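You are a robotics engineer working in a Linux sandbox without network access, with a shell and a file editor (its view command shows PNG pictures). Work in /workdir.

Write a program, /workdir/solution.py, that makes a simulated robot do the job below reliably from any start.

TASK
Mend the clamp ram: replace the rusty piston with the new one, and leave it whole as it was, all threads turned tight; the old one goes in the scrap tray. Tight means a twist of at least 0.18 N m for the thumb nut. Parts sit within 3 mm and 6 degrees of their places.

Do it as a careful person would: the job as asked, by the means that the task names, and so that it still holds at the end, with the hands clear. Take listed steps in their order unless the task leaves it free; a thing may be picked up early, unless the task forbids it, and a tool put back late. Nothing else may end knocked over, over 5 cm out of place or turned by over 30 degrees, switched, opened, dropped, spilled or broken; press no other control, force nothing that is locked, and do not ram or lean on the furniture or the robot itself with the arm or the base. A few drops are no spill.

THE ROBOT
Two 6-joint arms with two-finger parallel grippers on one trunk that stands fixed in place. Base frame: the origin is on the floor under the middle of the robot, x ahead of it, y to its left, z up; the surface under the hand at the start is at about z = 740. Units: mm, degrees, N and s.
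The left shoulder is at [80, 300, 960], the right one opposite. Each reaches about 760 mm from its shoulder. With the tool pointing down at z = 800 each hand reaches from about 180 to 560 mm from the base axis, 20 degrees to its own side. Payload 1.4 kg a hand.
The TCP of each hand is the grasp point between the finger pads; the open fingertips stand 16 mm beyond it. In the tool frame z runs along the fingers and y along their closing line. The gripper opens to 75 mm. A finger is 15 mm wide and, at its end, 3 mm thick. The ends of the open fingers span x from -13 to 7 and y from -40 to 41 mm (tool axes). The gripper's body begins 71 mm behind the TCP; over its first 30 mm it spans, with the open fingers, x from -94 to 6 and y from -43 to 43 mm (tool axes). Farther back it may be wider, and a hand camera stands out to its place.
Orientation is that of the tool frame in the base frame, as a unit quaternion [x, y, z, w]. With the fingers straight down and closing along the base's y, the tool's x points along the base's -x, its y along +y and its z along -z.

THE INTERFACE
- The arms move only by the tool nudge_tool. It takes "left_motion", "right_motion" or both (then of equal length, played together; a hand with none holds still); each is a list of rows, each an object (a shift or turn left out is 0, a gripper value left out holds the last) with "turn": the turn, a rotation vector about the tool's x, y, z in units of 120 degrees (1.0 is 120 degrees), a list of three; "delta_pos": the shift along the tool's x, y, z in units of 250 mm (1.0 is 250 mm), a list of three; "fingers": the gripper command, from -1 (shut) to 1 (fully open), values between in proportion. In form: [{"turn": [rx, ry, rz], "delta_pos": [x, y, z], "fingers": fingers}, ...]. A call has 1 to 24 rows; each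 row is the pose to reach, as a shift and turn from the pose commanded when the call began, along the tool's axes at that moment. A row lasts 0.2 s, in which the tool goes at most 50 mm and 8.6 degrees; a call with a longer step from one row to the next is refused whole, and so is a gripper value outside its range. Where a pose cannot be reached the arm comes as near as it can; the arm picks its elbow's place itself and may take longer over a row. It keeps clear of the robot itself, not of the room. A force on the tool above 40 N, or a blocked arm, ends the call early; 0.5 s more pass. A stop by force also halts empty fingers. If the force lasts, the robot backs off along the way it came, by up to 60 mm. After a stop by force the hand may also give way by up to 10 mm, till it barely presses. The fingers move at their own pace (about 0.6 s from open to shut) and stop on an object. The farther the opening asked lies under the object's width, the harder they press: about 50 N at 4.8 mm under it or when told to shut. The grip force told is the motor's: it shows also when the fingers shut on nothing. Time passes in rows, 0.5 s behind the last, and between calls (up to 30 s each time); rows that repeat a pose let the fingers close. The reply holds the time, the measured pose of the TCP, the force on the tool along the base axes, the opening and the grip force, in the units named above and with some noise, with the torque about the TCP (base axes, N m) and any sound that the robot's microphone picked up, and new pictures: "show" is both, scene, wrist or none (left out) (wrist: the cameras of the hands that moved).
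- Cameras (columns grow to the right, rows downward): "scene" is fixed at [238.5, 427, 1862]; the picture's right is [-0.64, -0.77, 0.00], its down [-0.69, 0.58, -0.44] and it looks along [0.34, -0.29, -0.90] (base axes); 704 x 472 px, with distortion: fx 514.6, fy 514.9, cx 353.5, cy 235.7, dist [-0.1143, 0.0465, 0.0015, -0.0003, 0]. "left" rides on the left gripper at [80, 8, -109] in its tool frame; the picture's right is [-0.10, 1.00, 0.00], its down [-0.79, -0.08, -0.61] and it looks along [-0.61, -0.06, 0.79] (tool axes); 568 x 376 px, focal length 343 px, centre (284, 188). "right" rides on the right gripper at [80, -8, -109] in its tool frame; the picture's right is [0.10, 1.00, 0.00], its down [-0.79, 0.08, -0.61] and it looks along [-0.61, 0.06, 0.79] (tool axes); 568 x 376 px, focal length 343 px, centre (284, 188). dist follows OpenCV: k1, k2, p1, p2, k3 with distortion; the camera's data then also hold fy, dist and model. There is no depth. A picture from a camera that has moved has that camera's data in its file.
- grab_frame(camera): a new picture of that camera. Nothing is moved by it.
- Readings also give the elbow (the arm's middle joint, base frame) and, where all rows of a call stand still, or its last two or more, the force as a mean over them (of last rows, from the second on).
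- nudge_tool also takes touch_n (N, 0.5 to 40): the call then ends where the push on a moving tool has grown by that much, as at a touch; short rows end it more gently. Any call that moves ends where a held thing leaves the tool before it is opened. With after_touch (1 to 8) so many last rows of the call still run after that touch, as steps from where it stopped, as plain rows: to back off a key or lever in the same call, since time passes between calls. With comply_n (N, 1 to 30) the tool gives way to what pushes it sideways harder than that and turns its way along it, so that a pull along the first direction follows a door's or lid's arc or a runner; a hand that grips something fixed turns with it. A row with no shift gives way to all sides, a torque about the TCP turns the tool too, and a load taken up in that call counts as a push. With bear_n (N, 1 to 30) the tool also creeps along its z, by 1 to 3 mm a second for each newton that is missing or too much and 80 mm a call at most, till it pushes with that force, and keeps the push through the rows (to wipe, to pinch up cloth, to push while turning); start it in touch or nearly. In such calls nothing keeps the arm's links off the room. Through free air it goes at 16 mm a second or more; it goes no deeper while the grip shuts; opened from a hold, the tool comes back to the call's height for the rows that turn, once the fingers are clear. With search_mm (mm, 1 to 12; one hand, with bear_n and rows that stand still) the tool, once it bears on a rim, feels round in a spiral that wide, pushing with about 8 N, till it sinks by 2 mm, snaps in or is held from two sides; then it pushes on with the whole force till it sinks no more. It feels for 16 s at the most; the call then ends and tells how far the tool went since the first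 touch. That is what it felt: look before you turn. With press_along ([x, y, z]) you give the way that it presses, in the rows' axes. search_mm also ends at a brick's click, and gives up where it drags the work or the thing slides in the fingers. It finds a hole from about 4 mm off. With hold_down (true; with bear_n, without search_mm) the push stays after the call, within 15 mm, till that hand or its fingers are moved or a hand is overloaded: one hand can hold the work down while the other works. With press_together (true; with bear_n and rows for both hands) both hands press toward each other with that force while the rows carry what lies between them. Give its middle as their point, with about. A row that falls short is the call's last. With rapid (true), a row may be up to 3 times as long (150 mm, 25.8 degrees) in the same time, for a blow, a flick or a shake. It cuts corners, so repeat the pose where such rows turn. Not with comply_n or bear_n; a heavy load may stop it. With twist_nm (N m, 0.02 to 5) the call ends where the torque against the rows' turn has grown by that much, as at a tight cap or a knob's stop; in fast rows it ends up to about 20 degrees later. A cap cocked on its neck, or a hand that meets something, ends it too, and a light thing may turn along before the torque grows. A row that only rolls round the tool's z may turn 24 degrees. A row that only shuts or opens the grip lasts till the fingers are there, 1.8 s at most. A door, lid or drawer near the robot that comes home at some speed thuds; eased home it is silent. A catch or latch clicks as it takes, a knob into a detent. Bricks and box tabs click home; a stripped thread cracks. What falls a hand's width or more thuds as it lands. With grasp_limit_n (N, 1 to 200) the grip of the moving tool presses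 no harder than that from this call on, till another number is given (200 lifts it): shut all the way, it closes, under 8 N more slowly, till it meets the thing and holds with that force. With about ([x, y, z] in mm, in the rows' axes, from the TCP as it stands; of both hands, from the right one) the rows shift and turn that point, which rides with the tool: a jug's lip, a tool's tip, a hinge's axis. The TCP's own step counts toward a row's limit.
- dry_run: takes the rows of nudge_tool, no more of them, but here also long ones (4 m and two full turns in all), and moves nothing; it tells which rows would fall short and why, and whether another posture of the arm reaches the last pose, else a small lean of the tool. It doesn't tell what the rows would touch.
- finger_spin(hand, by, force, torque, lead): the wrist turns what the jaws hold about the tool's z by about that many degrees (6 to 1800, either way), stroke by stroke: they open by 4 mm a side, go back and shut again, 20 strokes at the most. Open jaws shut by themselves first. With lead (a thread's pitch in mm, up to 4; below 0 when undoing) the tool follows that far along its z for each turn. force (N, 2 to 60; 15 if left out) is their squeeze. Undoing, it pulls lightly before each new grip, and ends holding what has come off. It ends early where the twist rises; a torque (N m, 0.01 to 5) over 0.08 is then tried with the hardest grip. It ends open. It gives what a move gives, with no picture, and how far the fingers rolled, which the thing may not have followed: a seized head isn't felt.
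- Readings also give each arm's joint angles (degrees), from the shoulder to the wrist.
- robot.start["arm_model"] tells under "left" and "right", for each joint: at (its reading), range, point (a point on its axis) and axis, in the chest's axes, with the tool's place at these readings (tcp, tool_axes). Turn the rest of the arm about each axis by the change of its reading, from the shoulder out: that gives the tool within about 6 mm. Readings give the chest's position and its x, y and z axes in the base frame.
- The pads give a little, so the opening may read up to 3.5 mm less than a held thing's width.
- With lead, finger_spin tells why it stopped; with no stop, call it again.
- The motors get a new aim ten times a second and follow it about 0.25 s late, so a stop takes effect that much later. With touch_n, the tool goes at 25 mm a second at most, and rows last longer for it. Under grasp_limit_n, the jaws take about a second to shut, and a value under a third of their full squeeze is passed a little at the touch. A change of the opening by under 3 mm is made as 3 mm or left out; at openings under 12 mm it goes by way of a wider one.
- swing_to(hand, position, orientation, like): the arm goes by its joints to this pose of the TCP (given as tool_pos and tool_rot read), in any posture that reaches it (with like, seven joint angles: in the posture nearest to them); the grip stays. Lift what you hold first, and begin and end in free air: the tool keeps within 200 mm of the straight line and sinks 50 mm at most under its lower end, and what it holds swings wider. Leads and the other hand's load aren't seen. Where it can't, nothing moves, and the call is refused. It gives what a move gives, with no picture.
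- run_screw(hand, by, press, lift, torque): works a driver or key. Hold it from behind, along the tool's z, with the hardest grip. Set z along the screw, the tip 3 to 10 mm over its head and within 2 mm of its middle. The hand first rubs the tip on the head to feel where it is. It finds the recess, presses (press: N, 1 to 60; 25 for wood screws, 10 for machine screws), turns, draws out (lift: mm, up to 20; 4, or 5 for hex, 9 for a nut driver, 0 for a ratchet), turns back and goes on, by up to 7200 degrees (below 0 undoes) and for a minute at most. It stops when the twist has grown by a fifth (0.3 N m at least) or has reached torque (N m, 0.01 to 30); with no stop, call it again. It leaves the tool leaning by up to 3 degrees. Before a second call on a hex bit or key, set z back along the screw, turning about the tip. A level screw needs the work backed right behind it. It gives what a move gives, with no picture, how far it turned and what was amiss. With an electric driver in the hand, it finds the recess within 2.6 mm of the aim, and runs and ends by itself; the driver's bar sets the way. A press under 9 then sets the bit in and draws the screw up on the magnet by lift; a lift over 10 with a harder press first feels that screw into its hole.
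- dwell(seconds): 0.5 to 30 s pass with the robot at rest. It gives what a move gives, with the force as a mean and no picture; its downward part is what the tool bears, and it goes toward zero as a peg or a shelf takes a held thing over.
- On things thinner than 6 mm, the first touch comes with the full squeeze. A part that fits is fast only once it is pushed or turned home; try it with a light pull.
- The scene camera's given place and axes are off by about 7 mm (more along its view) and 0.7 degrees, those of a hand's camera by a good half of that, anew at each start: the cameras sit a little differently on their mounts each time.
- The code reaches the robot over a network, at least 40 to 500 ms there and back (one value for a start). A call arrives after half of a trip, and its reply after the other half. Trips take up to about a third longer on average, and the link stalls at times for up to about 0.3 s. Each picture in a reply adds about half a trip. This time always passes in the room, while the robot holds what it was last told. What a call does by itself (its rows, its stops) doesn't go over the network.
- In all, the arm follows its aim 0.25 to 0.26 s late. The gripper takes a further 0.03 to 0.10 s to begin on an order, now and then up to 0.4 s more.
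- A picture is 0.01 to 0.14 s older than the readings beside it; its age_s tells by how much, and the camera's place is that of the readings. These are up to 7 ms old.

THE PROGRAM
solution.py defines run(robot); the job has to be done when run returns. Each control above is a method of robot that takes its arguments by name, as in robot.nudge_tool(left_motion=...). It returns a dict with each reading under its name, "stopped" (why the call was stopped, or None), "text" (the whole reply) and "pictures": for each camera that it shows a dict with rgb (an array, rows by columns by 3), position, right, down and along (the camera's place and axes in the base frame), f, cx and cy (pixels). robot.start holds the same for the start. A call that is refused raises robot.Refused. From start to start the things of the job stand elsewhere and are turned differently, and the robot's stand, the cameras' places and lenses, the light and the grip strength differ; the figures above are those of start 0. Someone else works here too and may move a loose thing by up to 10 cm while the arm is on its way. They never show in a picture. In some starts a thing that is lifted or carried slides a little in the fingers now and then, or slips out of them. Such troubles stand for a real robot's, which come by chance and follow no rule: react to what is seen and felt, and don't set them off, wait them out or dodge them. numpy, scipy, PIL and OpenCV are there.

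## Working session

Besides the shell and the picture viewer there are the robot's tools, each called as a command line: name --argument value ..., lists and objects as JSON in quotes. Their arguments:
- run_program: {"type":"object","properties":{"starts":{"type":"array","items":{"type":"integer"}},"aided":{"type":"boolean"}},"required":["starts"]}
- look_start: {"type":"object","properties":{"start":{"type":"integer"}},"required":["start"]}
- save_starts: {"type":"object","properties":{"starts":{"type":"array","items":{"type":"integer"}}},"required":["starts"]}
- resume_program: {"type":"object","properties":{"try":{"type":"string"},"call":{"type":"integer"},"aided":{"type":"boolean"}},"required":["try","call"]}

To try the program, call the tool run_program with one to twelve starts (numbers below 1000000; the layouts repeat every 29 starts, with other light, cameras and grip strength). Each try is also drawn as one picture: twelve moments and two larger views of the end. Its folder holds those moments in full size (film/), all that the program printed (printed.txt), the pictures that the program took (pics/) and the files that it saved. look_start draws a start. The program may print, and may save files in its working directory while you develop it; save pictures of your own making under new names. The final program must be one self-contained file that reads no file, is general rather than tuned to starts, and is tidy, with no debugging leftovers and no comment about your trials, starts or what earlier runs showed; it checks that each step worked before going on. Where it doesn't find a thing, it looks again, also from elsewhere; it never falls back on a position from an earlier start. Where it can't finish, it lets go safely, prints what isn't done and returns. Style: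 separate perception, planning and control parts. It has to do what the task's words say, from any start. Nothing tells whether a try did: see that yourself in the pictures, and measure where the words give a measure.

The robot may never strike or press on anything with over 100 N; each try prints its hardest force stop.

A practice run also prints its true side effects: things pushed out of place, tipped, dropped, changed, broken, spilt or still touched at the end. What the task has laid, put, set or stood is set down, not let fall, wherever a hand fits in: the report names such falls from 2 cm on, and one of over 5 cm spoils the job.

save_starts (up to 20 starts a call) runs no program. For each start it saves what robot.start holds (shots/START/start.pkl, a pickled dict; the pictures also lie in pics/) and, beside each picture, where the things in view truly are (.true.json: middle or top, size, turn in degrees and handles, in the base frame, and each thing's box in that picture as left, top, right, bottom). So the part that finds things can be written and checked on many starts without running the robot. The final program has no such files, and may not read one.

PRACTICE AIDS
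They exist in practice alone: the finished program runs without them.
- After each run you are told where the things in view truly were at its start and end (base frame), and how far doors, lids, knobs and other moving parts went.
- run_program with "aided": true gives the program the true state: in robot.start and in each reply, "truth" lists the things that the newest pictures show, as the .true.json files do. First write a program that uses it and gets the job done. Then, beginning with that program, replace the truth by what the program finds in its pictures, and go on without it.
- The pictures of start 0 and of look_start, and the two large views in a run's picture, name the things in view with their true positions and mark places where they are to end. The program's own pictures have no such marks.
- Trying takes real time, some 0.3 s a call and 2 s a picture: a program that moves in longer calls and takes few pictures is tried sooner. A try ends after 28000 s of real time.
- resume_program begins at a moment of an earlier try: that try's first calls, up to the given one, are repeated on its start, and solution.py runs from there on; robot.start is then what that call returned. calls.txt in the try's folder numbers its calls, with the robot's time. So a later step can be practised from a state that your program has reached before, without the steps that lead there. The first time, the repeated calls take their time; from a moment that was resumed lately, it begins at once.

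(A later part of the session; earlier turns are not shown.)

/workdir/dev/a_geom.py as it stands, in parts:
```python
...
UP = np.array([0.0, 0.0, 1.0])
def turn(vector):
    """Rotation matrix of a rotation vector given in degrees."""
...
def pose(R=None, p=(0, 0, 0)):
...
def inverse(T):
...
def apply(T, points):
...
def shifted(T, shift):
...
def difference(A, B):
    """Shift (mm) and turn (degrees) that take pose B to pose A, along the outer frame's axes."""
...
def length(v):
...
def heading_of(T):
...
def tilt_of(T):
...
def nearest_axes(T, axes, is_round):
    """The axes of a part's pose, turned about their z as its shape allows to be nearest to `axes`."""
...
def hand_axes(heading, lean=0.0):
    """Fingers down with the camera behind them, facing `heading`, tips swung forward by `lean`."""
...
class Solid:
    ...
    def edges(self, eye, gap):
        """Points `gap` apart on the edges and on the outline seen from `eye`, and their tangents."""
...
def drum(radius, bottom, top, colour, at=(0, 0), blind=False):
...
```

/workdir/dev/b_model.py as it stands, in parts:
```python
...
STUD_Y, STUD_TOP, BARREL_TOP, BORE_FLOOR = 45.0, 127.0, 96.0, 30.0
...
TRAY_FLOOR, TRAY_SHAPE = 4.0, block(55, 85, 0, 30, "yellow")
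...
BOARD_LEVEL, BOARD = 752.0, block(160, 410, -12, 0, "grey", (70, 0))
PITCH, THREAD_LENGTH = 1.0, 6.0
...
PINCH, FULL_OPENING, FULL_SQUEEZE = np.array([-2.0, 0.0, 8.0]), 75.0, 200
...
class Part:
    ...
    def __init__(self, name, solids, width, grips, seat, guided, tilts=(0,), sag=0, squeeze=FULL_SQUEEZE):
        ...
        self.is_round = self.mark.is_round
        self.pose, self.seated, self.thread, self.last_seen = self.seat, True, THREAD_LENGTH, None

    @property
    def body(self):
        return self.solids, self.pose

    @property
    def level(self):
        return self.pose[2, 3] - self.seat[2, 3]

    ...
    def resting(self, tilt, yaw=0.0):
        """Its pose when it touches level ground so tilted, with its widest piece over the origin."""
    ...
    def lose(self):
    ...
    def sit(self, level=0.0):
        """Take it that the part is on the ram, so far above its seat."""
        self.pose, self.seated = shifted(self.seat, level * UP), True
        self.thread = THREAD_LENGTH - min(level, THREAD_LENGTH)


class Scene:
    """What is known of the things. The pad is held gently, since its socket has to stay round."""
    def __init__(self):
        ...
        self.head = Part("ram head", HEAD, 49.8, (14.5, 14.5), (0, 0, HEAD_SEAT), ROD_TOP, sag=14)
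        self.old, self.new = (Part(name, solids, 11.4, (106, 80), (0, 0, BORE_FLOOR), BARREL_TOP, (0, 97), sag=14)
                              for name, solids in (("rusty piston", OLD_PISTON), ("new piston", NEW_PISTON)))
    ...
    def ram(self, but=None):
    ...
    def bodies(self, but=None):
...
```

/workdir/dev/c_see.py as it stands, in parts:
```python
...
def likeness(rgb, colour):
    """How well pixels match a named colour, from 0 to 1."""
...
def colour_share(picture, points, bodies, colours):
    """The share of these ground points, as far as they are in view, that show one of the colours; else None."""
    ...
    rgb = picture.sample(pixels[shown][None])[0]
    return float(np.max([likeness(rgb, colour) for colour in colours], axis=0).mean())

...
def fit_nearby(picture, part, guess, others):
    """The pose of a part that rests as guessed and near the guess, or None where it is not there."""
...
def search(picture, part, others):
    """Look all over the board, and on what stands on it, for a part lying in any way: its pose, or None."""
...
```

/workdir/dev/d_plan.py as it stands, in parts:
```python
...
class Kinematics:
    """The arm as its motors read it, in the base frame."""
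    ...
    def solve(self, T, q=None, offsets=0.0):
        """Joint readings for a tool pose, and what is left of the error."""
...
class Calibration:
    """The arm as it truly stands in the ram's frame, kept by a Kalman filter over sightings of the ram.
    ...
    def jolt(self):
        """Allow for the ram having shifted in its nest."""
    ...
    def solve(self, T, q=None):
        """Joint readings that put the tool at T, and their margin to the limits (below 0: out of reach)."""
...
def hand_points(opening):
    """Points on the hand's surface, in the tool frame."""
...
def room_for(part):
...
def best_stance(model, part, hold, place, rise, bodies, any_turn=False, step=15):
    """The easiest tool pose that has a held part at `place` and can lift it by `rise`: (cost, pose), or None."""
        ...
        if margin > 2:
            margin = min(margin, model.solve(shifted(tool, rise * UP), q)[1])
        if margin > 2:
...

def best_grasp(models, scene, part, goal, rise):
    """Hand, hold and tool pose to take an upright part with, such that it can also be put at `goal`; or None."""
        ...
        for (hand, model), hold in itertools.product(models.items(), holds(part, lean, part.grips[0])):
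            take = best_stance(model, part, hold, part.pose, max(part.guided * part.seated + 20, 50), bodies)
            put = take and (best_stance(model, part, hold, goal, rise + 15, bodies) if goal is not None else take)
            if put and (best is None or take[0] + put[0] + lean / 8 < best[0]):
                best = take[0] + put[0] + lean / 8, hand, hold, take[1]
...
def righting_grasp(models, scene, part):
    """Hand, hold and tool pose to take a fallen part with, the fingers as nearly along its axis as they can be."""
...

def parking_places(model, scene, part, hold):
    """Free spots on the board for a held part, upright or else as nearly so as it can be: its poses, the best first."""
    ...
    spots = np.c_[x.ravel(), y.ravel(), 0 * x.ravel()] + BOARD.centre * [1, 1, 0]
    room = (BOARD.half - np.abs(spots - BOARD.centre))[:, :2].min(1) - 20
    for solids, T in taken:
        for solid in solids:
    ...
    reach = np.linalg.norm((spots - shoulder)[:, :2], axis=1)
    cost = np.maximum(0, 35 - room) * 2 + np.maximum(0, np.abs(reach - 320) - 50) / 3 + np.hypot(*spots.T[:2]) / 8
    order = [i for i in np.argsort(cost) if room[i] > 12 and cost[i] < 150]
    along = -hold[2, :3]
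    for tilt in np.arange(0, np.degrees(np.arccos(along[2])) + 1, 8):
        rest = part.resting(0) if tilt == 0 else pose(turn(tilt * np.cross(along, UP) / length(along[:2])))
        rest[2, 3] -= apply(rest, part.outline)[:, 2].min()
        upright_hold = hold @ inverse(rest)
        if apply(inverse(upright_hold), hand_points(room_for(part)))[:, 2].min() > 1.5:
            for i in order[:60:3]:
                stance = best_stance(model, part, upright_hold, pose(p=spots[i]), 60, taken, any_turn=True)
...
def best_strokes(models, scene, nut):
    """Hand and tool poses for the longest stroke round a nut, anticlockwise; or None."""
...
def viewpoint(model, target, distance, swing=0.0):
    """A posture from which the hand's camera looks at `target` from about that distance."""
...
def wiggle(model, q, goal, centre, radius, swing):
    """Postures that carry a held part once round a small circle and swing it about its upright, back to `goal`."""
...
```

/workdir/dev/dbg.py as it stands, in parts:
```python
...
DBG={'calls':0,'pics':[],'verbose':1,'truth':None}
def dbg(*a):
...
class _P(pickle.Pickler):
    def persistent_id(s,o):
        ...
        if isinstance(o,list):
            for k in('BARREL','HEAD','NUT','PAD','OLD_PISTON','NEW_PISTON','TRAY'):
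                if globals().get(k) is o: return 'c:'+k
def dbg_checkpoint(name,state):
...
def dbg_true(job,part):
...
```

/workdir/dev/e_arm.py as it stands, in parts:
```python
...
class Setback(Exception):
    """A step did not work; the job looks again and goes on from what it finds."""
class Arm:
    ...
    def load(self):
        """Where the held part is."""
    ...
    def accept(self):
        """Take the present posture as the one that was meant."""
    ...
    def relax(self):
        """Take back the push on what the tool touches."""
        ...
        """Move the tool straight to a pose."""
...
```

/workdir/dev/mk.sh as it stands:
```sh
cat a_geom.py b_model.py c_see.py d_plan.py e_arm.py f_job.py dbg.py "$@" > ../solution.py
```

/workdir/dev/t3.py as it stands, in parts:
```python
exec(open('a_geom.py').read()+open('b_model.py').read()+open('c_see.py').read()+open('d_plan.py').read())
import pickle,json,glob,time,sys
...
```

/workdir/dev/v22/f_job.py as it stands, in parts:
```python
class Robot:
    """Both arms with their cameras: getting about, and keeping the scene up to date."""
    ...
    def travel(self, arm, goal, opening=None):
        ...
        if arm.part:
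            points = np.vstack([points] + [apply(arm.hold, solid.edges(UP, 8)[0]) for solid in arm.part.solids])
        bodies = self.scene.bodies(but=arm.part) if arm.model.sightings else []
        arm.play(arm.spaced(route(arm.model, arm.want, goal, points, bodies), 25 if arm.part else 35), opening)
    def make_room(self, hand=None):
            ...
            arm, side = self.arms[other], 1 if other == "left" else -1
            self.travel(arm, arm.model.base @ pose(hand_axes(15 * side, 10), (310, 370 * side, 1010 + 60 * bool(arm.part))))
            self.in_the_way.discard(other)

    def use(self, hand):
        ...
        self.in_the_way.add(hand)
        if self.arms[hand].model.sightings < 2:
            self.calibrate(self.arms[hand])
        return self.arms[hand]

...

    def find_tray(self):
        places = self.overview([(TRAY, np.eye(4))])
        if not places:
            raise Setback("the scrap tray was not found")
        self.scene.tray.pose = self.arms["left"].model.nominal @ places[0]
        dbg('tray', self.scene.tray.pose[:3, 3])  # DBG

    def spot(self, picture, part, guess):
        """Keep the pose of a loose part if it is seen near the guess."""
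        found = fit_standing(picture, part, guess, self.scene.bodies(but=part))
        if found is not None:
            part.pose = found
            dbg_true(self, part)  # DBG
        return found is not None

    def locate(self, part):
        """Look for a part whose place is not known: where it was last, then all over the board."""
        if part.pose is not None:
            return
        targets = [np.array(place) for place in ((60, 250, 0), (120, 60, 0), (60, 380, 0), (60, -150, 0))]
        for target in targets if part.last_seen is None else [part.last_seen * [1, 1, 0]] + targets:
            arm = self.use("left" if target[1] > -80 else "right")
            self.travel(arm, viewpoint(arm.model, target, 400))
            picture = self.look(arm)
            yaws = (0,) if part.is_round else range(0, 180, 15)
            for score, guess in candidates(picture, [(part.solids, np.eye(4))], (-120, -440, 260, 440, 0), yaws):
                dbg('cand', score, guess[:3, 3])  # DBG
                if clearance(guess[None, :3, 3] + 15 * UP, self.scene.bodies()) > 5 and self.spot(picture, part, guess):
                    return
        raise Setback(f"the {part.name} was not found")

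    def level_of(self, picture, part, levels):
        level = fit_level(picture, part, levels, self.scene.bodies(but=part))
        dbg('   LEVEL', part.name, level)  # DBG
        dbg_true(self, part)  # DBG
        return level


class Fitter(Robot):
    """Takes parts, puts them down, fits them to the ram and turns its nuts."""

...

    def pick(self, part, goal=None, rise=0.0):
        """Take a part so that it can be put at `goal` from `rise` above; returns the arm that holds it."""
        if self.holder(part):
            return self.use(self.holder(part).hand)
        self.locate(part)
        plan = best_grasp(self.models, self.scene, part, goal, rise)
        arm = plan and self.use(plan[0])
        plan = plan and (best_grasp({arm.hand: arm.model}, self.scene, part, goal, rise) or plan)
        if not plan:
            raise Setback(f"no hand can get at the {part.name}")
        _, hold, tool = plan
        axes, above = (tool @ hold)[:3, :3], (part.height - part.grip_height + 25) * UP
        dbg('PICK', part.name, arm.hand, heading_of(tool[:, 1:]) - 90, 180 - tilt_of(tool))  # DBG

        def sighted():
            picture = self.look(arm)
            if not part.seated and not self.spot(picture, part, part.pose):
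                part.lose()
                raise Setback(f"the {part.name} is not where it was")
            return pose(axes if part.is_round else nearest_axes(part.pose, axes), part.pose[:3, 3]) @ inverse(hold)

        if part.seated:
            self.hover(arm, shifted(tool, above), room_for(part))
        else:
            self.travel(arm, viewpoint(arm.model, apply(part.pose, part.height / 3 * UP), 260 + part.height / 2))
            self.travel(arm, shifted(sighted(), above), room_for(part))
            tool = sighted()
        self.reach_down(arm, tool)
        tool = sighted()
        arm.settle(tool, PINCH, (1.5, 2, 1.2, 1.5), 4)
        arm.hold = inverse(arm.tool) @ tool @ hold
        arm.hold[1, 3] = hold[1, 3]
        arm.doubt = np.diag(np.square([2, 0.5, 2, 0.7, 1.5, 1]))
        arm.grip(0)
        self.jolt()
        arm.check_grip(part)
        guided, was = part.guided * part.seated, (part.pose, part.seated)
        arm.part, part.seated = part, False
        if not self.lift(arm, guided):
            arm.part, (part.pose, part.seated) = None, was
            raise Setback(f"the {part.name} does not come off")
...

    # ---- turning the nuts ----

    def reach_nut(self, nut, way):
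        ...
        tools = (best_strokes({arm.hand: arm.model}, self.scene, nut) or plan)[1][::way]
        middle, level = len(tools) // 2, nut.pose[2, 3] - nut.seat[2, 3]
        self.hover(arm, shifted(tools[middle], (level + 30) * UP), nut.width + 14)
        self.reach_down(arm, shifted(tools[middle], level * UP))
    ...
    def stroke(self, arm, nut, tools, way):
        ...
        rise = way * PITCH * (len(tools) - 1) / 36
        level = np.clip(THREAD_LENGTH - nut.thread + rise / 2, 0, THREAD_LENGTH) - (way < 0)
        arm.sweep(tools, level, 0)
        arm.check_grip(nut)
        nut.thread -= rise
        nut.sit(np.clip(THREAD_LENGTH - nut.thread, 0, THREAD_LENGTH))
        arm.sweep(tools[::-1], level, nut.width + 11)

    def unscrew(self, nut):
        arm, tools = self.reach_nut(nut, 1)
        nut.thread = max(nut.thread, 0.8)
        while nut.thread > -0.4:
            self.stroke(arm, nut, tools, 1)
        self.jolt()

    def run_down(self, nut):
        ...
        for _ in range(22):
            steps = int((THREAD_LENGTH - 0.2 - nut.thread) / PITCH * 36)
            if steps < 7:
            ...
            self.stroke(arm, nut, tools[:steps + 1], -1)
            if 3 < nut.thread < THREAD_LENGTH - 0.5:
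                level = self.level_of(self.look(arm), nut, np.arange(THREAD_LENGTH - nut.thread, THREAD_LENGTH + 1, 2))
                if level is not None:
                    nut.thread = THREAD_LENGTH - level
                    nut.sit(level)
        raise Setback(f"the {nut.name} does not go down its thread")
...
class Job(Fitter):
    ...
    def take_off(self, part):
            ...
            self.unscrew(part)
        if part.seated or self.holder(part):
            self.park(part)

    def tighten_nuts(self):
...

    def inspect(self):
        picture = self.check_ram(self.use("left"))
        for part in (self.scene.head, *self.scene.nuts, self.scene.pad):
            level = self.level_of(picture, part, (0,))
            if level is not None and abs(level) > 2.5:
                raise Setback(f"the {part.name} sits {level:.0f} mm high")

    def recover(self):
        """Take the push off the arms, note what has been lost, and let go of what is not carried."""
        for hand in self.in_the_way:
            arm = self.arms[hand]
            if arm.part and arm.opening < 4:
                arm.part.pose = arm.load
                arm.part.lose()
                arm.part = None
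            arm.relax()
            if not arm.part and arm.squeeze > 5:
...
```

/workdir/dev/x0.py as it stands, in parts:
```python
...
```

```bash
cd /workdir/dev; python3 - <<'E'
def sub(fn,pairs):
    s=open(fn).read()
    for a,b in pairs:
        assert s.count(a)==1,(fn,a,s.count(a))
        s=s.replace(a,b)
    open(fn,'w').write(s)
def cut(fn,a,b,new):
    s=open(fn).read();i=s.index(a);j=s.index(b,i);open(fn,'w').write(s[:i]+new+s[j:])
sub('b_model.py',[('''        self.thread = THREAD_LENGTH - min(level, THREAD_LENGTH)
''',''),('self.pose, self.seated, self.thread, self.last_seen = self.seat, True, THREAD_LENGTH, None','self.pose, self.seated, self.last_seen = self.seat, True, None'),
('BARREL_TOP, (0, 97), sag=14','BARREL_TOP, (0, 80, 97), sag=14')])
sub('d_plan.py',[('''        rest = part.resting(0) if tilt == 0 else pose(turn(tilt * np.cross(along, UP) / length(along[:2])))
''','''        rest = pose(turn(tilt * np.cross(along, UP) / (length(along[:2]) + 1e-9)))
'''),
('''            take = best_stance(model, part, hold, part.pose, max(part.guided * part.seated + 20, 50), bodies)
            put = take and (best_stance(model, part, hold, goal, rise + 15, bodies) if goal is not None else take)
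''','''            take = best_stance(model, part, hold, part.pose, part.guided * part.seated + 25, bodies)
            put = take and (best_stance(model, part, hold, goal, rise, bodies) if goal is not None else take)
'''),
('model.solve(shifted(tool, rise * UP), q)[1])','model.solve(shifted(tool, (rise + part.sag) * UP), q)[1])')])
F='f_job.py'
sub(F,[('class Robot:','class Rig:'),('class Fitter(Robot):','class Fitter(Rig):'),
('''            points = np.vstack([points] + [apply(arm.hold, solid.edges(UP, 8)[0]) for solid in arm.part.solids])
''','''            points = np.vstack([points, apply(arm.hold, arm.part.outline)])
'''),
('''            self.travel(arm, arm.model.base @ pose(hand_axes(15 * side, 10), (310, 370 * side, 1010 + 60 * bool(arm.part))))
''','''            place = (310, 370 * side, 1070 if arm.part else 1010)
            self.travel(arm, arm.model.base @ pose(hand_axes(15 * side, 10), place))
''')])
cut(F,'    def find_tray(self):','    def level_of(','''    def find_tray(self):
        places = self.overview([([TRAY_SHAPE], np.eye(4))])
        if not places:
            raise Setback("the scrap tray was not found")
        self.scene.tray = self.arms["left"].model.nominal @ places[0]
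        dbg('tray', self.scene.tray[:3, 3])  # DBG

    def survey(self, place, distance, swing=0):
        """A picture of a place on the board, taken by the nearer hand."""
        arm = self.use("left" if place[1] > -80 else "right")
        self.travel(arm, viewpoint(arm.model, np.r_[place[:2], 0], distance, swing))
        return self.look(arm)

    def rust_in_tray(self):
        floor = np.mgrid[-45:46:5, -75:76:5, 15:16].reshape(3, -1).T
        picture = self.survey(self.scene.tray[:3, 3], 380)
        share = colour_share(picture, apply(self.scene.tray, floor), self.scene.ram(), ("rust",)) or 0
        dbg('   rust share', share)  # DBG
        return share > 0.04

    def spot(self, picture, part):
        """Correct the pose of a loose part if it is seen about where it should be; else it counts as lost."""
        found = fit_nearby(picture, part, part.pose, self.scene.bodies(but=part))
        if found is None:
            part.lose()
            return False
        part.pose = found
        dbg_true(self, part)  # DBG
        return True

    def locate(self, part):
        """Look for a part whose place is not known: on the ram, where it was last, then all over the board."""
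        if part.pose is not None:
            return
        views = [(place, 400) for place in ((60, 250), (120, 60), (60, 380), (60, -150), (-20, 100), (60, -330))]
        if part.last_seen is not None:
            views = [(part.last_seen, 360, swing) for swing in (0, 50)] + views
            if length((part.last_seen - part.seat[:3, 3])[:2]) < 30:
                level = self.level_of(self.check_ram(self.use("left")), part, np.arange(0, part.guided + 3, 5))
                if level is not None:
                    return part.sit(level)
        for view in views:
            part.pose = search(self.survey(*view), part, self.scene.bodies())
            if part.pose is not None:
                dbg_true(self, part)  # DBG
                return
        raise Setback(f"the {part.name} was not found")

''')
cut(F,'    def pick(self','    # ---- turning the nuts','''    def pick(self, part, goal=None, rise=0.0):
        """Take a part so that it can be put at `goal` from `rise` above; returns the arm that holds it."""
        def plan_for(models):
            if part.upright:
                return best_grasp(models, self.scene, part, goal, rise)
            return righting_grasp(models, self.scene, part)

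        def sighted():
            picture = self.look(arm)
            if not part.seated and not self.spot(picture, part):
                raise Setback(f"the {part.name} is not where it was")
            return pose(nearest_axes(part.pose, axes, part.is_round), part.pose[:3, 3]) @ inverse(hold)

        if self.holder(part):
            return self.use(self.holder(part).hand)
        plan = plan_for(self.models)
        if not plan:
            raise Setback(f"no hand can get at the {part.name}")
        arm = self.use(plan[0])
        _, hold, tool = plan_for({arm.hand: arm.model}) or plan
        axes, above = (tool @ hold)[:3, :3], (part.top - apply(tool, PINCH)[2] + 25) * UP
        dbg('PICK', part.name, arm.hand, heading_of(tool[:, 1:]) - 90, 180 - tilt_of(tool), 'tilt', tilt_of(part.pose))  # DBG
        if part.seated:
            self.hover(arm, shifted(tool, above), room_for(part))
        else:
            self.travel(arm, viewpoint(arm.model, apply(part.pose, part.height / 3 * UP), 260 + part.height / 2))
            self.travel(arm, shifted(sighted(), above), room_for(part))
            tool = sighted()
        self.reach_down(arm, tool)
        tool = sighted()
        arm.settle(tool, PINCH, (1.5, 2, 1.2, 1.5), 4)
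        arm.hold = inverse(arm.tool) @ tool @ hold
        arm.hold[1, 3] = hold[1, 3]
        arm.doubt = np.diag(np.square([2, 0.5, 2, 0.7, 1.5, 1]))
        arm.grip(0, part.squeeze)
        self.jolt()
        arm.check_grip(part)
        guided, was = (part.guided - part.level) * part.seated, (part.pose, part.seated)
        arm.part, part.seated = part, False
        if not self.lift(arm, guided):
            arm.part, (part.pose, part.seated) = None, was
            raise Setback(f"the {part.name} does not come off")
        self.look(arm)
        return arm

    def fetch(self, part, goal, rise):
        """Take a part, first standing it up if it has fallen; returns the arm and the tool pose to put it at `goal`."""
        for _ in range(4):
            self.locate(part)
            if part.upright:
                arm = self.pick(part, goal, rise)
                stance = best_stance(arm.model, part, arm.hold, goal, rise - 5, self.scene.bodies(but=part))
                if stance:
                    return arm, stance[1]
            self.park(part)
        raise Setback(f"the {part.name} cannot be brought to its place")

    def lift(self, arm, guided):
        """Draw the held part up in stages, off what guides it. Returns whether it came; if not, it is put back."""
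        place, sag = arm.load, arm.part.sag
        for height in np.linspace(14, max(guided + 10, 14), int(guided / 25 + 1.9)):
            arm.steer(place, height + sag, 6)
            for radius in (1, 2):
                if arm.lag[2] < -8 - sag:
                    arm.wiggle(radius, radius / 2)
            dbg('   lift lag', arm.lag, 'drift', difference(arm.load, place))  # DBG
            if arm.lag[2] < -8 - sag:
                arm.steer(place, 0, 6)
                return False
        arm.accept()
        return True

    def lower(self, arm, place, depth):
        """Press the held part toward `depth` under `place`; returns how far above `place` it comes to rest."""
        arm.go(shifted(arm.tool_for(place), -depth * UP), pace=4, free=False)
        dbg('   lower', difference(arm.load, place)[:5], 'lag', arm.lag[:3])  # DBG
        return arm.load[2, 3] - place[2, 3]

    def release(self, arm):
        arm.relax()
        part, arm.part = arm.part, None
        part.pose = pose(turn([0, 0, heading_of(arm.load)]), arm.load[:3, 3])
        arm.grip(room_for(part))
        arm.rise(part.top - apply(arm.tool, PINCH)[2] + 35)

    def ground(self, arm, place, height, colours):
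        """Hold the part so high over `place`; returns how much of the ground round there has these colours."""
        self.travel(arm, shifted(place @ inverse(arm.hold), height * UP))
        picture = self.look(arm)
        points = place[:3, 3] + drum(min(arm.part.radius + 8, 40), 0, 0, "none").edges(UP, 5)[0]
        share = colour_share(picture, points, self.scene.ram() + [arm.part.body], colours)
        dbg('   ground', share)  # DBG
        return share

    def set_down(self, arm, place):
        part = arm.part
        arm.settle(shifted(arm.tool_for(place), 18 * UP), arm.hold[:3, 3], (3, 4, 1.2, 3), 4)
        for depth in (10, 18, 26):
            rest = self.lower(arm, place, depth)
            if rest > 9:
                raise Setback(f"the {part.name} met something")
            if rest + depth > 6:
                break
        self.release(arm)
        if tilt_of(place) > 5:
            part.lose()
        else:
            self.spot(self.look(arm), part)

    def park(self, part):
        """Put a part on a free spot of the board."""
        arm = self.pick(part)
        for place in itertools.islice(parking_places(arm.model, self.scene, part, arm.hold), 0, 20, 2):
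            dbg('PARK', place[:3, 3], tilt_of(place))  # DBG
            if (self.ground(arm, place, 30, ("red", "brass", "blue", "rust")) or 0) < 0.15:
                self.set_down(arm, place)
                return self.locate(part)
        raise Setback(f"there is no room for the {part.name}")

    def scrap(self, part):
        if self.scene.tray is None:
            self.find_tray()
        if part.pose is None and self.rust_in_tray():
            return
        arm, tool = self.fetch(part, shifted(self.scene.tray, TRAY_FLOOR * UP), 65)
        place = tool @ arm.hold
        share = self.ground(arm, place, 55, ("yellow",))
        if share is not None and share < 0.6:
            self.scene.tray = None
            raise Setback("the scrap tray is not where it was")
        self.set_down(arm, place)
        if part.pose is None:
            raise Setback(f"the {part.name} is not seen standing in the tray")

    # ---- fitting ----

    def align(self, arm, eyes, level):
        """Hold the part still at that height over its seat."""
        for height, slack in ((level + 3, (2, 3, 1, 1)), (level, (0.8, 2, 0.7, 0.6))):
            for eye in eyes:
                self.look(eye)
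            arm.settle(arm.tool_for(shifted(arm.part.seat, height * UP)), arm.hold[:3, 3], slack)

    def work_in(self, arm, level, depth, wanted):
        """Press the held part to `depth` under `level`, and wiggle it till it has come under `wanted`."""
        place = arm.tool_for(shifted(arm.part.seat, level * UP)) @ arm.hold
        self.lower(arm, place, depth)
        for radius in (1, 1.6, 2.2):
            if arm.level >= wanted:
                arm.steer(place, -depth, 4)
                arm.wiggle(radius, 0 if arm.part.is_round else radius)
                dbg('   wiggle', radius, difference(arm.load, place)[:5])  # DBG
        return arm.level < wanted

    def descend(self, arm, level):
        """Let the held part down what guides it in stages; returns whether it came to about that level."""
        return all(self.work_in(arm, stage, 0, stage + 9) for stage in np.arange(level, arm.level - 15, 22)[::-1])

    def enter(self, arm, eyes, rim):
        """Work the held part past a rim at that level, aiming anew where it catches; returns whether it went."""
        for _ in range(3):
            self.align(arm, eyes, rim + 6)
            if self.work_in(arm, rim, 11, rim - 4.5):
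                return True
            dbg('MISFIT', arm.part.name, rim)  # DBG
            arm.relax()
            eyes += self.watchers(arm) if len(eyes) == 1 else []
        return False

    def insert(self, arm, eyes, rest):
        """Take the held part from over the ram down to the level `rest`; returns whether it got there."""
        if not self.enter(arm, eyes, arm.part.guided):
            return False
        studs = STUD_TOP - BARREL_TOP
        if arm.part is self.scene.head and not (self.descend(arm, studs + 9) and self.enter(arm, eyes, studs)):
            return False
        return self.descend(arm, rest + 12) and any(self.work_in(arm, rest, depth, rest + 2) for depth in (10, 20, 35))

    def fit(self, part):
        """Put a part on the ram; a nut is left lying on its thread."""
        rest = THREAD_LENGTH if part in self.scene.nuts else 0
        self.locate(part)
        if part.seated and part.level < rest + 2:
            return
        arm, tool = self.fetch(part, part.seat, part.guided + 20)
        self.travel(arm, shifted(tool, (part.guided + 20) * UP))
        eyes = [arm] + (self.watchers(arm) if part.guided > 30 else [])
        if not self.insert(arm, eyes, rest):
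            arm.relax()
            if self.lift(arm, max(part.guided - arm.level, 0)):
                self.park(part)
            raise Setback(f"the {part.name} did not go in")
        self.release(arm)
        self.jolt()
        part.sit(rest)
        level = self.level_of(self.look(eyes[-1]), part, (rest,))
        if level is None or abs(level - rest) > 2:
            part.lose()
            raise Setback(f"the {part.name} is not seen in its place")

''')
sub(F,[('''        middle, level = len(tools) // 2, nut.pose[2, 3] - nut.seat[2, 3]
''','''        middle, level = len(tools) // 2, nut.level
'''),
('''        level = np.clip(THREAD_LENGTH - nut.thread + rise / 2, 0, THREAD_LENGTH) - (way < 0)
''','''        level = np.clip(nut.level + rise / 2, 0, THREAD_LENGTH) - (way < 0)
'''),
('''        nut.thread -= rise
        nut.sit(np.clip(THREAD_LENGTH - nut.thread, 0, THREAD_LENGTH))
''','''        nut.sit(nut.level + rise)
'''),
('''        nut.thread = max(nut.thread, 0.8)
        while nut.thread > -0.4:
            self.stroke(arm, nut, tools, 1)
''','''        nut.sit(min(nut.level, THREAD_LENGTH - 0.8))
        while nut.level < THREAD_LENGTH + 0.4:
            self.stroke(arm, nut, tools, 1)
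        nut.sit(THREAD_LENGTH)
'''),
('int((THREAD_LENGTH - 0.2 - nut.thread) / PITCH * 36)','int((nut.level - 0.2) / PITCH * 36)'),
('''            if 3 < nut.thread < THREAD_LENGTH - 0.5:
                level = self.level_of(self.look(arm), nut, np.arange(THREAD_LENGTH - nut.thread, THREAD_LENGTH + 1, 2))
                if level is not None:
                    nut.thread = THREAD_LENGTH - level
''','''            if 0.5 < nut.level < 3:
                level = self.level_of(self.look(arm), nut, np.arange(nut.level, THREAD_LENGTH + 1, 2))
                if level is not None:
'''),
('''                nut.thread = THREAD_LENGTH
''',''),
('''        if part.seated or self.holder(part):
            self.park(part)
''','''        if self.holder(part) or length(part.pose[:2, 3]) < 100:
            self.park(part)
'''),
('''        """Take the push off the arms, note what has been lost, and let go of what is not carried."""
''','''        """Take the push off the arms, and let go of what is not carried."""
'''),
('''            if arm.part and arm.opening < 4:
                arm.part.pose = arm.load
                arm.part.lose()
                arm.part = None
''',''),
])
cut(F,'    def inspect(self):','    def recover','''    def inspect(self):
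        unseen = [self.scene.head, *self.scene.nuts, self.scene.pad]
        for hand, swing in (("left", 0), ("left", 50), ("right", 0)):
            if unseen:
                arm = self.use(hand)
                self.travel(arm, viewpoint(arm.model, 110 * UP, 320, swing))
                picture = self.look(arm)
                levels = [self.level_of(picture, part, (0,)) for part in unseen]
                unseen = [part for part, level in zip(unseen, levels) if level is None or abs(level) > 2.5]
        if unseen:
            raise Setback(f"the {unseen[0].name} is not seen in its place")

''')
sub('b_model.py',[('''    @property
    def upright(self):''','''    @property
    def top(self):
        return apply(self.pose, self.outline)[:, 2].max()

    @property
    def upright(self):''')])
sub('e_arm.py',[('''    @property
    def lag(self):''','''    @property
    def level(self):
        """How high the held part is over its seat."""
        return self.load[2, 3] - self.part.seat[2, 3]

    @property
    def lag(self):''')])
sub('c_see.py',[('''    return float(np.max([likeness(rgb, colour) for colour in colours], axis=0).mean())''','''    return float((np.max([likeness(rgb, colour) for colour in colours], axis=0) > 0.6).mean())''')])
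E
sed -i "s/'PAD','OLD_PISTON'/'PAD','OLD_PISTON'/" dbg.py; cat t3.py; python3 ../tab.py 2>/dev/null | head -3; ls ..
```

```text
exec(open('a_geom.py').read()+open('b_model.py').read()+open('c_see.py').read()+open('d_plan.py').read())
import pickle,json,glob,time,sys
np.set_printoptions(suppress=True,precision=0,linewidth=200)
def hl(T): return f"h{heading_of(T[:,1:])-90:.0f} l{180-tilt_of(T):.0f}"
for s in map(int,sys.argv[1:]):
    st=pickle.load(open(f'../shots/{s}/start.pkl','rb'))
    T={t['name']:np.array(t.get('centre',t.get('top'))) for f in glob.glob(f'../shots/{s}/pics/*.true.json') for t in json.load(open(f))['things']}
    c=T['ram barrel']*[1,1,0]+752*UP
    M={h:Calibration(Kinematics(st,h),pose(p=-c)) for h in('left','right')}
    S=Scene();S.tray.pose=pose(turn([0,0,90]),(50,-300,0));S.new.pose=pose(p=(T.get('new piston',c+[100,200,0])-c)*[1,1,0])
    print('start',s,c,'new',S.new.pose[:2,3])
    for p in (S.pad,*S.nuts,S.head):
        t=time.time()
        if p in S.nuts:
            h,run=best_strokes(M,S,p);print('   strokes',h,hl(run[0]),hl(run[-1]),len(run)*10-10,round(time.time()-t,1),end='');t=time.time()
        g=best_grasp(M,S,p,None,0)
        if not g: print('  NONE',p.name);p.seated=False;p.pose=None;continue
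        P=next(parking_places(M[g[0]],S,p,g[1]));p.pose=P@g[1];p.seated=False
        print('  ',p.name,g[0],hl(g[2]),'park',p.pose[:2,3],hl(P),round(time.time()-t,1))
    t=time.time();g=best_grasp(M,S,S.old,pose(p=(50,-300,4)),40);print('   old',g and (g[0],hl(g[2])),round(time.time()-t,1),end='');S.old.seated=False;S.old.pose=None
    t=time.time();g=best_grasp(M,S,S.new,S.new.seat,S.new.guided);print('   new',g and (g[0],hl(g[2])),round(time.time()-t,1))
dev
pics
runs
shots
solution.py
start0
tab.py
```

```bash
cd /workdir/dev; cat > t3.py <<'E'
exec(open('a_geom.py').read()+open('b_model.py').read()+open('c_see.py').read()+open('d_plan.py').read())
import pickle,json,glob,time,sys
np.set_printoptions(suppress=True,precision=0,linewidth=200)
def hl(T): return f"h{heading_of(T[:,1:])-90:.0f}l{180-tilt_of(T):.0f}"
def setup(s):
    st=pickle.load(open(f'../shots/{s}/start.pkl','rb'))
    T={t['name']:np.array(t.get('centre',t.get('top'))) for f in glob.glob(f'../shots/{s}/pics/*.true.json') for t in json.load(open(f))['things']}
    c=T['ram barrel']*[1,1,0]+752*UP
    M={h:Calibration(Kinematics(st,h),pose(p=-c)) for h in('left','right')}
    S=Scene();S.tray=pose(turn([0,0,90]),(50,-300,0));S.new.pose=pose(p=(T.get('new piston',c+[100,200,0])-c)*[1,1,0])
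    return c,M,S
if __name__=='__main__':
  for s in map(int,sys.argv[1:]):
    c,M,S=setup(s);t=time.time();o=[]
    for p in (S.pad,*S.nuts,S.head):
        if p in S.nuts:
            h,run=best_strokes(M,S,p);o.append(f'S{h[0]}{len(run)*10-10}')
        g=best_grasp(M,S,p,None,0)
        if not g: o.append('NONE '+p.name);p.seated=False;p.pose=None;continue
        p.pose=next(parking_places(M[g[0]],S,p,g[1]));p.seated=False
        o.append(f'{g[0][0]}:{hl(g[2])}@{p.pose[0,3]:.0f},{p.pose[1,3]:.0f}')
    g=best_grasp(M,S,S.old,pose(p=(50,-300,4)),65);o.append('OLD '+(f'{g[0][0]}:{hl(g[2])}' if g else 'NONE'));S.old.seated=False;S.old.pose=None
    for p in (S.new,S.head,*S.nuts,S.pad):
        g=best_grasp(M,S,p,p.seat,p.guided+20);o.append(f'{g[0][0]}:l{180-tilt_of(g[2]):.0f}' if g else 'NONE');p.sit()
    print(s,c[:2],' '.join(o),round(time.time()-t),flush=True)
E
export OMP_NUM_THREADS=1; (python3 t3.py $(seq 0 14) > /tmp/p1.txt 2>&1 & python3 t3.py $(seq 15 28) > /tmp/p2.txt 2>&1; wait); cat /tmp/p1.txt /tmp/p2.txt
```

```text
0 [485. 110.] l:h-30l16@-10,150 Sl220 l:h90l0@-10,230 Sl190 l:h-90l16@-10,310 l:h-90l32@110,170 OLD r:h45l40 l:l32 l:l24 l:l0 l:l0 l:l16 11
1 [335. 110.] l:h-30l0@90,130 Sl220 l:h60l0@30,210 Sl220 l:h-60l0@90,250 l:h-90l0@10,310 OLD r:h60l24 l:l0 l:l0 l:l0 l:l0 l:l0 5
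2 [385. 110.] l:h-30l0@10,250 Sl210 l:h60l0@70,130 Sl210 l:h-60l0@70,210 l:h-90l8@110,310 OLD r:h45l32 l:l8 l:l0 l:l0 l:l0 l:l0 6
3 [435. 110.] l:h-30l8@-10,150 Sl220 l:h60l0@-10,310 Sl220 l:h-120l0@70,130 l:h-90l16@110,310 OLD r:h45l40 l:l16 l:l8 l:l0 l:l0 l:l0 7
4 [435. 110.] l:h-30l8@-10,150 Sl220 l:h60l0@70,130 Sl220 l:h-120l0@-10,310 l:h-90l16@110,290 OLD r:h45l40 l:l16 l:l8 l:l0 l:l0 l:l0 7
5 [335. 110.] l:h-30l0@10,150 Sl220 l:h60l0@90,110 Sl220 l:h-60l0@10,230 l:h-90l0@70,310 OLD r:h60l24 l:l0 l:l0 l:l0 l:l0 l:l0 5
6 [485. 110.] l:h-30l16@-10,210 Sl220 l:h90l0@-30,150 Sl190 l:h-90l16@-10,290 l:h-90l24@110,250 OLD r:h45l40 l:l16 l:l24 l:l0 l:l0 l:l16 11
Traceback (most recent call last):
  File "/workdir/dev/t3.py", line 20, in <module>
    p.pose=next(parking_places(M[g[0]],S,p,g[1]));p.seated=False
           ~~~~^^^^^^^^^^^^^^^^^^^^^^^^^^^^^^^^^^
StopIteration
15 [435.  60.] l:h-30l8@-10,230 Sl220 l:h60l0@-10,310 Sl210 l:h-75l8@70,230 l:h-90l16@130,110 OLD r:h45l32 l:l16 l:l16 l:l0 l:l0 l:l8 8
16 [485. 110.] l:h-30l16@-10,250 Sl220 l:h90l0@70,130 Sl190 l:h-90l16@50,210 l:h-90l24@110,290 OLD r:h45l40 l:l16 l:l24 l:l0 l:l0 l:l16 12
Traceback (most recent call last):
  File "/workdir/dev/t3.py", line 20, in <module>
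    p.pose=next(parking_places(M[g[0]],S,p,g[1]));p.seated=False
           ~~~~^^^^^^^^^^^^^^^^^^^^^^^^^^^^^^^^^^
StopIteration
```

```bash
cd /workdir/dev; python3 - <<'E'
s=open('d_plan.py').read()
s=s.replace('''    room = (BOARD.half - np.abs(spots - BOARD.centre))[:, :2].min(1) - 20
''','''    room, inside = np.full(len(spots), np.inf), (BOARD.half - np.abs(spots - BOARD.centre))[:, :2].min(1)
''')
s=s.replace('''    order = [i for i in np.argsort(cost) if room[i] > 12 and cost[i] < 150]
''','''    cost += np.maximum(0, 80 - inside) * 0.7
    order = [i for i in np.argsort(cost) if room[i] > 12 and cost[i] < 170]
''')
s=s.replace("for i in order[:60:3]:","for i in order[:120:2]:")
open('d_plan.py','w').write(s)
E
export OMP_NUM_THREADS=1; (python3 t3.py $(seq 0 14) > /tmp/p1.txt 2>&1 & python3 t3.py $(seq 15 28) > /tmp/p2.txt 2>&1; wait); cat /tmp/p1.txt /tmp/p2.txt
```

```text
0 [485. 110.] l:h-30l16@-10,150 Sl220 l:h90l0@-10,230 Sl190 l:h-90l16@-10,310 l:h-90l32@110,170 OLD r:h45l40 l:l32 l:l24 l:l0 l:l0 l:l16 11
1 [335. 110.] l:h-30l0@90,130 Sl220 l:h60l0@30,210 Sl220 l:h-60l0@90,250 l:h-90l0@-10,330 OLD r:h60l24 l:l0 l:l0 l:l0 l:l0 l:l0 5
2 [385. 110.] l:h-30l0@-10,250 Sl210 l:h60l0@70,130 Sl210 l:h-60l0@50,210 l:h-90l8@90,330 OLD r:h45l32 l:l8 l:l0 l:l0 l:l0 l:l0 6
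3 [435. 110.] l:h-30l8@-10,150 Sl220 l:h60l0@-10,310 Sl220 l:h-120l0@70,130 l:h-90l16@110,330 OLD r:h45l40 l:l16 l:l8 l:l0 l:l0 l:l0 7
4 [435. 110.] l:h-30l8@-10,150 Sl220 l:h60l0@70,130 Sl220 l:h-120l0@-10,310 l:h-90l16@150,230 OLD r:h45l40 l:l16 l:l16 l:l0 l:l0 l:l0 6
5 [335. 110.] l:h-30l0@10,150 Sl220 l:h60l0@90,110 Sl220 l:h-60l0@10,230 l:h-90l0@70,330 OLD r:h60l24 l:l0 l:l0 l:l0 l:l0 l:l0 5
6 [485. 110.] l:h-30l16@-10,210 Sl220 l:h90l0@-50,150 Sl190 l:h-90l16@-10,290 l:h-90l24@110,250 OLD r:h45l40 l:l16 l:l24 l:l0 l:l0 l:l16 11
7 [435.  10.] r:h45l16@-10,-170 Sl220 l:h75l0@-10,290 Sr210 r:h-75l0@70,-150 r:h90l24@170,-130 OLD r:h45l24 l:l16 r:l24 l:l0 r:l0 r:l16 9
8 [435. 160.] l:h-15l8@-10,150 Sl210 l:h60l0@-10,230 Sl210 l:h-90l0@70,130 l:h90l0@-30,350 OLD l:h-15l40 l:l16 l:l0 l:l0 l:l0 l:l0 8
9 [485. 160.] l:h-15l16@-10,150 Sl220 l:h75l0@-10,230 Sl210 l:h-120l0@70,130 l:h-90l24@-30,350 OLD l:h-15l50 l:l32 l:l16 l:l0 l:l8 l:l8 11
10 [435. 110.] l:h-30l8@-10,150 Sl220 l:h60l0@-10,230 Sl220 l:h-120l0@50,190 l:h-90l16@-30,350 OLD r:h45l40 l:l24 l:l8 l:l0 l:l0 l:l0 8
11 [385. 160.] l:h-30l0@30,150 Sl210 l:h60l0@-10,210 Sl220 l:h-60l0@90,110 l:h-90l0@-10,330 OLD l:h-30l32 l:l0 l:l0 l:l0 l:l0 l:l0 6
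12 [385. 110.] l:h-30l0@-10,150 Sl210 l:h60l0@50,190 Sl210 l:h-60l0@-10,230 l:h-90l8@50,330 OLD r:h45l32 l:l8 l:l0 l:l0 l:l0 l:l0 6
13 [435.  10.] r:h45l16@-10,-170 Sl220 l:h75l0@-10,150 Sr210 r:h-75l0@70,-150 r:h90l24@170,-130 OLD r:h45l24 l:l16 r:l24 l:l0 r:l0 r:l16 9
14 [435.  60.] l:h-30l8@-10,190 Sl220 l:h60l0@-10,270 Sl210 l:h-75l8@50,230 l:h-90l16@110,330 OLD r:h45l32 l:l16 l:l16 l:l0 l:l0 l:l8 9
15 [435.  60.] l:h-30l8@-10,230 Sl220 l:h60l0@-10,310 Sl210 l:h-75l8@-50,150 l:h-90l16@110,250 OLD r:h45l32 l:l16 l:l16 l:l0 l:l0 l:l8 8
16 [485. 110.] l:h-30l16@-10,250 Sl220 l:h90l0@70,130 Sl190 l:h-90l16@50,210 l:h-90l24@-50,370 OLD r:h45l40 l:l16 l:l24 l:l0 l:l0 l:l16 12
17 [485. 160.] l:h-15l16@-10,150 Sl220 l:h75l0@-10,230 Sl210 l:h-120l0@70,130 l:h-90l24@-30,350 OLD l:h-15l50 l:l32 l:l16 l:l0 l:l8 l:l8 10
18 [485. 160.] l:h-15l16@-10,150 Sl220 l:h75l0@-10,230 Sl210 l:h-120l0@50,190 l:h-90l24@-30,350 OLD l:h-15l50 l:l16 l:l16 l:l0 l:l0 l:l8 8
19 [435.  60.] l:h-30l8@-10,210 Sl220 l:h60l0@-10,290 Sl210 l:h-75l8@50,170 l:h-90l16@110,270 OLD r:h45l32 l:l16 l:l16 l:l0 l:l0 l:l8 8
20 [435.  60.] l:h-30l8@-10,150 Sl220 l:h60l0@-10,310 Sl210 l:h-75l8@70,130 l:h-90l16@150,210 OLD r:h45l32 l:l16 l:l16 l:l0 l:l0 l:l8 9
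21 [435. 160.] l:h-15l8@-10,150 Sl210 l:h60l0@-10,230 Sl210 l:h-90l0@-10,310 l:h90l0@110,250 OLD l:h-15l40 l:l8 l:l0 l:l0 l:l0 l:l0 8
22 [435. 110.] l:h-30l8@-10,150 Sl220 l:h60l0@-10,230 Sl220 l:h-120l0@-10,310 l:h-90l16@110,290 OLD r:h45l40 l:l16 l:l8 l:l0 l:l0 l:l0 8
23 [435. 110.] l:h-30l8@-10,150 Sl220 l:h60l0@-10,230 Sl220 l:h-120l0@50,190 l:h-90l16@-30,350 OLD r:h45l40 l:l16 l:l8 l:l0 l:l0 l:l0 8
24 [385.  10.] l:h-45l8@10,150 Sl220 l:h60l0@-10,230 Sr220 r:h-60l0@-10,-150 r:h90l16@150,-130 OLD r:h45l16 l:l24 r:l16 l:l0 r:l0 l:l0 6
25 [435. 160.] l:h-15l8@-10,250 Sl210 l:h60l0@-50,150 Sl210 l:h-90l0@90,110 l:h90l0@110,270 OLD l:h-15l40 l:l8 l:l0 l:l0 l:l0 l:l0 8
26 [335. 110.] l:h-30l0@10,150 Sl220 l:h60l0@90,110 Sl220 l:h-60l0@70,190 l:h-90l0@10,290 OLD r:h60l24 l:l8 l:l0 l:l0 l:l0 l:l0 6
27 [385. 110.] l:h-30l0@50,210 Sl210 l:h60l0@70,130 Sl210 l:h-60l0@-10,250 l:h-90l8@70,330 OLD r:h45l32 l:l8 l:l0 l:l0 l:l0 l:l0 6
28 [385. 110.] l:h-30l0@-10,150 Sl210 l:h60l0@50,190 Sl210 l:h-60l0@-10,230 l:h-90l8@-10,350 OLD r:h45l32 l:l8 l:l0 l:l0 l:l0 l:l0 6
```

```bash
cd /workdir/dev; python3 - <<'E'
def sub(fn,pairs):
    s=open(fn).read()
    for a,b in pairs:
        assert s.count(a)==1,(fn,a,s.count(a))
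        s=s.replace(a,b)
    open(fn,'w').write(s)
sub('f_job.py',[('''        if self.arms[hand].model.sightings < 2:
            self.calibrate(self.arms[hand])
''',''),
('''                self.use("left")
                return
''','''                for hand in ("right", "left"):
                    self.calibrate(self.use(hand))
                return
'''),
('''        def plan_for(models):
            if part.upright:
                return best_grasp(models, self.scene, part, goal, rise)
            return righting_grasp(models, self.scene, part)

''',''),
('''        plan = plan_for(self.models)
''','''        if part.upright:
            plan = best_grasp(self.models, self.scene, part, goal, rise) or best_grasp(self.models, self.scene, part)
        else:
            plan = righting_grasp(self.models, self.scene, part)
'''),
('''        arm = self.use(plan[0])
        _, hold, tool = plan_for({arm.hand: arm.model}) or plan
''','''        arm, hold, tool = self.use(plan[0]), *plan[1:]
'''),
('''        arm = self.use(plan[0])
        tools = (best_strokes({arm.hand: arm.model}, self.scene, nut) or plan)[1][::way]
''','''        arm, tools = self.use(plan[0]), plan[1][::way]
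'''),
('''            self.park(part)
        raise Setback(f"the {part.name} cannot be brought''','''            self.park(part, goal[:2, 3])
        raise Setback(f"the {part.name} cannot be brought'''),
('''    def park(self, part):
        """Put a part on a free spot of the board."""''','''    def park(self, part, toward=(0, 0)):
        """Put a part on a free spot of the board, on its way toward a place."""'''),
('parking_places(arm.model, self.scene, part, arm.hold), 0, 20, 2)','parking_places(arm.model, self.scene, part, arm.hold, toward), 0, 20, 2)'),
('''        """Take a part so that it can be put at `goal` from `rise` above; returns the arm that holds it."""''',
'''        """Take a part, if it can be such that it can be put at `goal` from `rise` above; returns the arm."""'''),
])
sub('d_plan.py',[('def best_grasp(models, scene, part, goal, rise):','def best_grasp(models, scene, part, goal=None, rise=0.0):'),
('def parking_places(model, scene, part, hold):','def parking_places(model, scene, part, hold, toward):'),
('''    cost = np.maximum(0, 35 - room) * 2 + np.maximum(0, np.abs(reach - 320) - 50) / 3 + np.hypot(*spots.T[:2]) / 8
    cost += np.maximum(0, 80 - inside) * 0.7
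    order = [i for i in np.argsort(cost) if room[i] > 12 and cost[i] < 170]
''','''    cost = np.maximum(0, 35 - room) * 2 + np.maximum(0, np.abs(reach - 320) - 50) / 3 + np.maximum(0, 80 - inside) * 0.7
    order = [i for i in np.argsort(cost + np.hypot(*spots.T[:2]) / 8 + spots[:, :2] @ toward / -1000) if room[i] > 12]
''')])
E
sed -i 's/parking_places(M\[g\[0\]\],S,p,g\[1\])/parking_places(M[g[0]],S,p,g[1],(0,0))/' t3.py
cat > t10.py <<'E'
__name__='x';exec(open('t3.py').read())
rng=np.random.default_rng(int(sys.argv[1]))
for s in map(int,sys.argv[2:]):
    c,M,S=setup(s)
    # relay
    for p in (S.pad,*S.nuts,S.head): p.seated=False;p.pose=None
    g=best_grasp({'left':M['left']},S,S.old);S.old.seated=False;P=next(parking_places(M['left'],S,S.old,g[1],np.array([50,-300])));S.old.pose=P
    g2=best_grasp(M,S,S.old,pose(p=(50,-300,4)),65);print(s,'relay',P[:2,3],g2 and (g2[0],hl(g2[2])));S.old.pose=None;S.new.pose=None
    for p,tilt in ((S.nuts[0],51),(S.nuts[0],90),(S.nuts[0],180),(S.pad,83),(S.pad,180),(S.new,97)):
        o=[];t=time.time()
        for k in range(4):
            p.pose=shifted(p.resting(tilt,rng.uniform(0,360)),np.array([rng.uniform(-40,100),rng.uniform(200,320),0]))
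            g=righting_grasp(M,S,p)
            if not g: o.append('NONE');continue
            P=next(parking_places(M[g[0]],S,p,g[1],(0,0)),None)
            o.append(f"{g[0][0]}{hl(g[2])}->{'NOPARK' if P is None else round(tilt_of(P))}")
        p.pose=None;print('  ',p.name[-6:],tilt,o,round(time.time()-t),flush=True)
E
export OMP_NUM_THREADS=1; (python3 t10.py 1 0 12 > /tmp/p1.txt 2>&1 & python3 t10.py 2 17 1 > /tmp/p2.txt 2>&1; wait); cat /tmp/p1.txt /tmp/p2.txt
```

```text
0 relay [ -10. -150.] ('right', 'h30l16')
   mb nut 51 ['lh4l38->0', 'lh-18l6->24', 'lh-62l22->16', 'lh10l4->32'] 2
   mb nut 90 ['lh-241l38->32', 'lh-17l38->16', 'lh73l22->48', 'lh-259l38->32'] 7
   mb nut 180 ['lh11l38->104', 'lh20l38->104', 'lh11l38->104', 'lh15l38->104'] 47
   er pad 83 ['lh14l4->40', 'lh22l4->40', 'lh33l38->8', 'lh3l38->8'] 15
   er pad 180 ['lh-87l38->96', 'lh-67l38->96', 'lh-266l38->96', 'lh-90l38->96'] 13
   piston 97 ['lh-261l38->0', 'lh-101l14->16', 'lh77l14->48', 'lh-13l4->32'] 13
12 relay [ -10. -150.] ('right', 'h45l0')
   mb nut 51 ['lh-38l30->16', 'lh9l14->24', 'lh-62l38->8', 'lh88l38->8'] 1
   mb nut 90 ['lh-61l38->32', 'lh59l38->32', 'lh-111l38->32', 'lh2l22->48'] 1
   mb nut 180 ['lh8l38->104', 'lh11l38->104', 'lh17l38->104', 'lh3l38->104'] 43
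   er pad 83 ['lh-1l30->8', 'lh26l22->16', 'lh-109l38->0', 'lh-28l38->8'] 7
   er pad 180 ['lh-69l38->96', 'lh-59l38->96', 'lh-50l38->96', 'lh78l38->96'] 12
   piston 97 ['lh-10l4->32', 'lh-87l38->0', 'lh68l14->40', 'lh-4l38->0'] 8
17 relay [ -10. -150.] ('right', 'h30l16')
   mb nut 51 ['lh-86l30->0', 'lh33l4->32', 'lh68l22->16', 'lh57l38->0'] 2
   mb nut 90 ['lh-24l38->16', 'lh48l38->16', 'lh-219l38->32', 'lh4l38->16'] 21
   mb nut 180 ['lh15l38->104', 'lh10l38->104', 'lh18l38->104', 'lh11l38->104'] 48
   er pad 83 ['lh6l38->8', 'lh-22l38->8', 'lh-241l30->8', 'lh-58l38->8'] 21
   er pad 180 ['lh-59l38->96', 'lh-236l38->96', 'lh-241l38->96', 'lh-264l38->96'] 13
   piston 97 ['lh62l4->32', 'lh41l4->32', 'lh36l14->48', 'lh43l38->0'] 8
1 relay [ -10. -150.] ('right', 'h45l0')
   mb nut 51 ['lh-90l38->8', 'lh2l38->0', 'lh-112l30->16', 'lh-253l38->8'] 1
   mb nut 90 ['lh5l38->32', 'lh-62l30->40', 'lh-7l30->40', 'lh18l30->40'] 1
   mb nut 180 ['lh8l38->96', 'lh11l38->104', 'lh26l38->104', 'lh41l38->104'] 35
   er pad 83 ['lh23l38->8', 'lh67l38->0', 'lh-35l30->8', 'lh19l14->24'] 7
   er pad 180 ['lh66l38->96', 'lh79l38->96', 'lh-43l38->96', 'lh86l38->96'] 11
   piston 97 ['lh-12l30->0', 'lh21l38->0', 'lh18l30->0', 'lh1l6->24'] 7
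```

```bash
cd /workdir/dev; sed -i 's/        for _ in range(4):\n            self.locate/X/' f_job.py; python3 - <<'E'
s=open('f_job.py').read()
s=s.replace('''        for _ in range(4):
            self.locate(part)''','''        for _ in range(6):
            self.locate(part)''')
open('f_job.py','w').write(s)
E
cat > x5.py <<'E'
def drop(job,part,tilt,height,at=(60,220)):
    job.locate(part);arm=job.pick(part)
    free=next(parking_places(arm.model,job.scene,part,arm.hold,(0,0)))
    tool=free@inverse(arm.hold);P=apply(tool,PINCH)
    for t in (tilt,tilt*.8,tilt*.6):
        T=shifted(pose(p=P)@pose(turn(tool[:3,1]*-t))@pose(p=-P)@tool,height*UP)
        if arm.model.solve(T)[1]>2 and apply(T,hand_points(50))[:,2].min()>5: break
    job.travel(arm,T);dbg('DROP',part.name,t,arm.load[:3,3])
    part.pose=arm.load;arm.part=None;arm.grip(60);part.lose();job.robot.dwell(seconds=2)
def exp(robot):
    job=Job(robot);S=job.scene;P=functools.partial
    def up(part):
        arm,_=job.fetch(part,part.seat,20);job.park(part)
    steps=[s[1] for s in job.steps()[:4]]+[P(job.fit,S.pad),P(job.take_off,S.pad),P(drop,job,S.new,40,25),P(job.locate,S.new),
        P(drop,job,S.pad,60,50),P(job.fit,S.pad),lambda:(job.locate(S.new),[job.park(S.new) for _ in range(4) if not S.new.upright])]
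    for i,s in enumerate(steps):
        ok=job.attempt(s);dbg('DONE',i,ok,job.arms['left'].reply['time']);dbg_checkpoint(str(i),job)
        if not ok and i!=4: break
    job.make_room()
E
sh mk.sh x0.py x5.py
```

```text
(no output)
```

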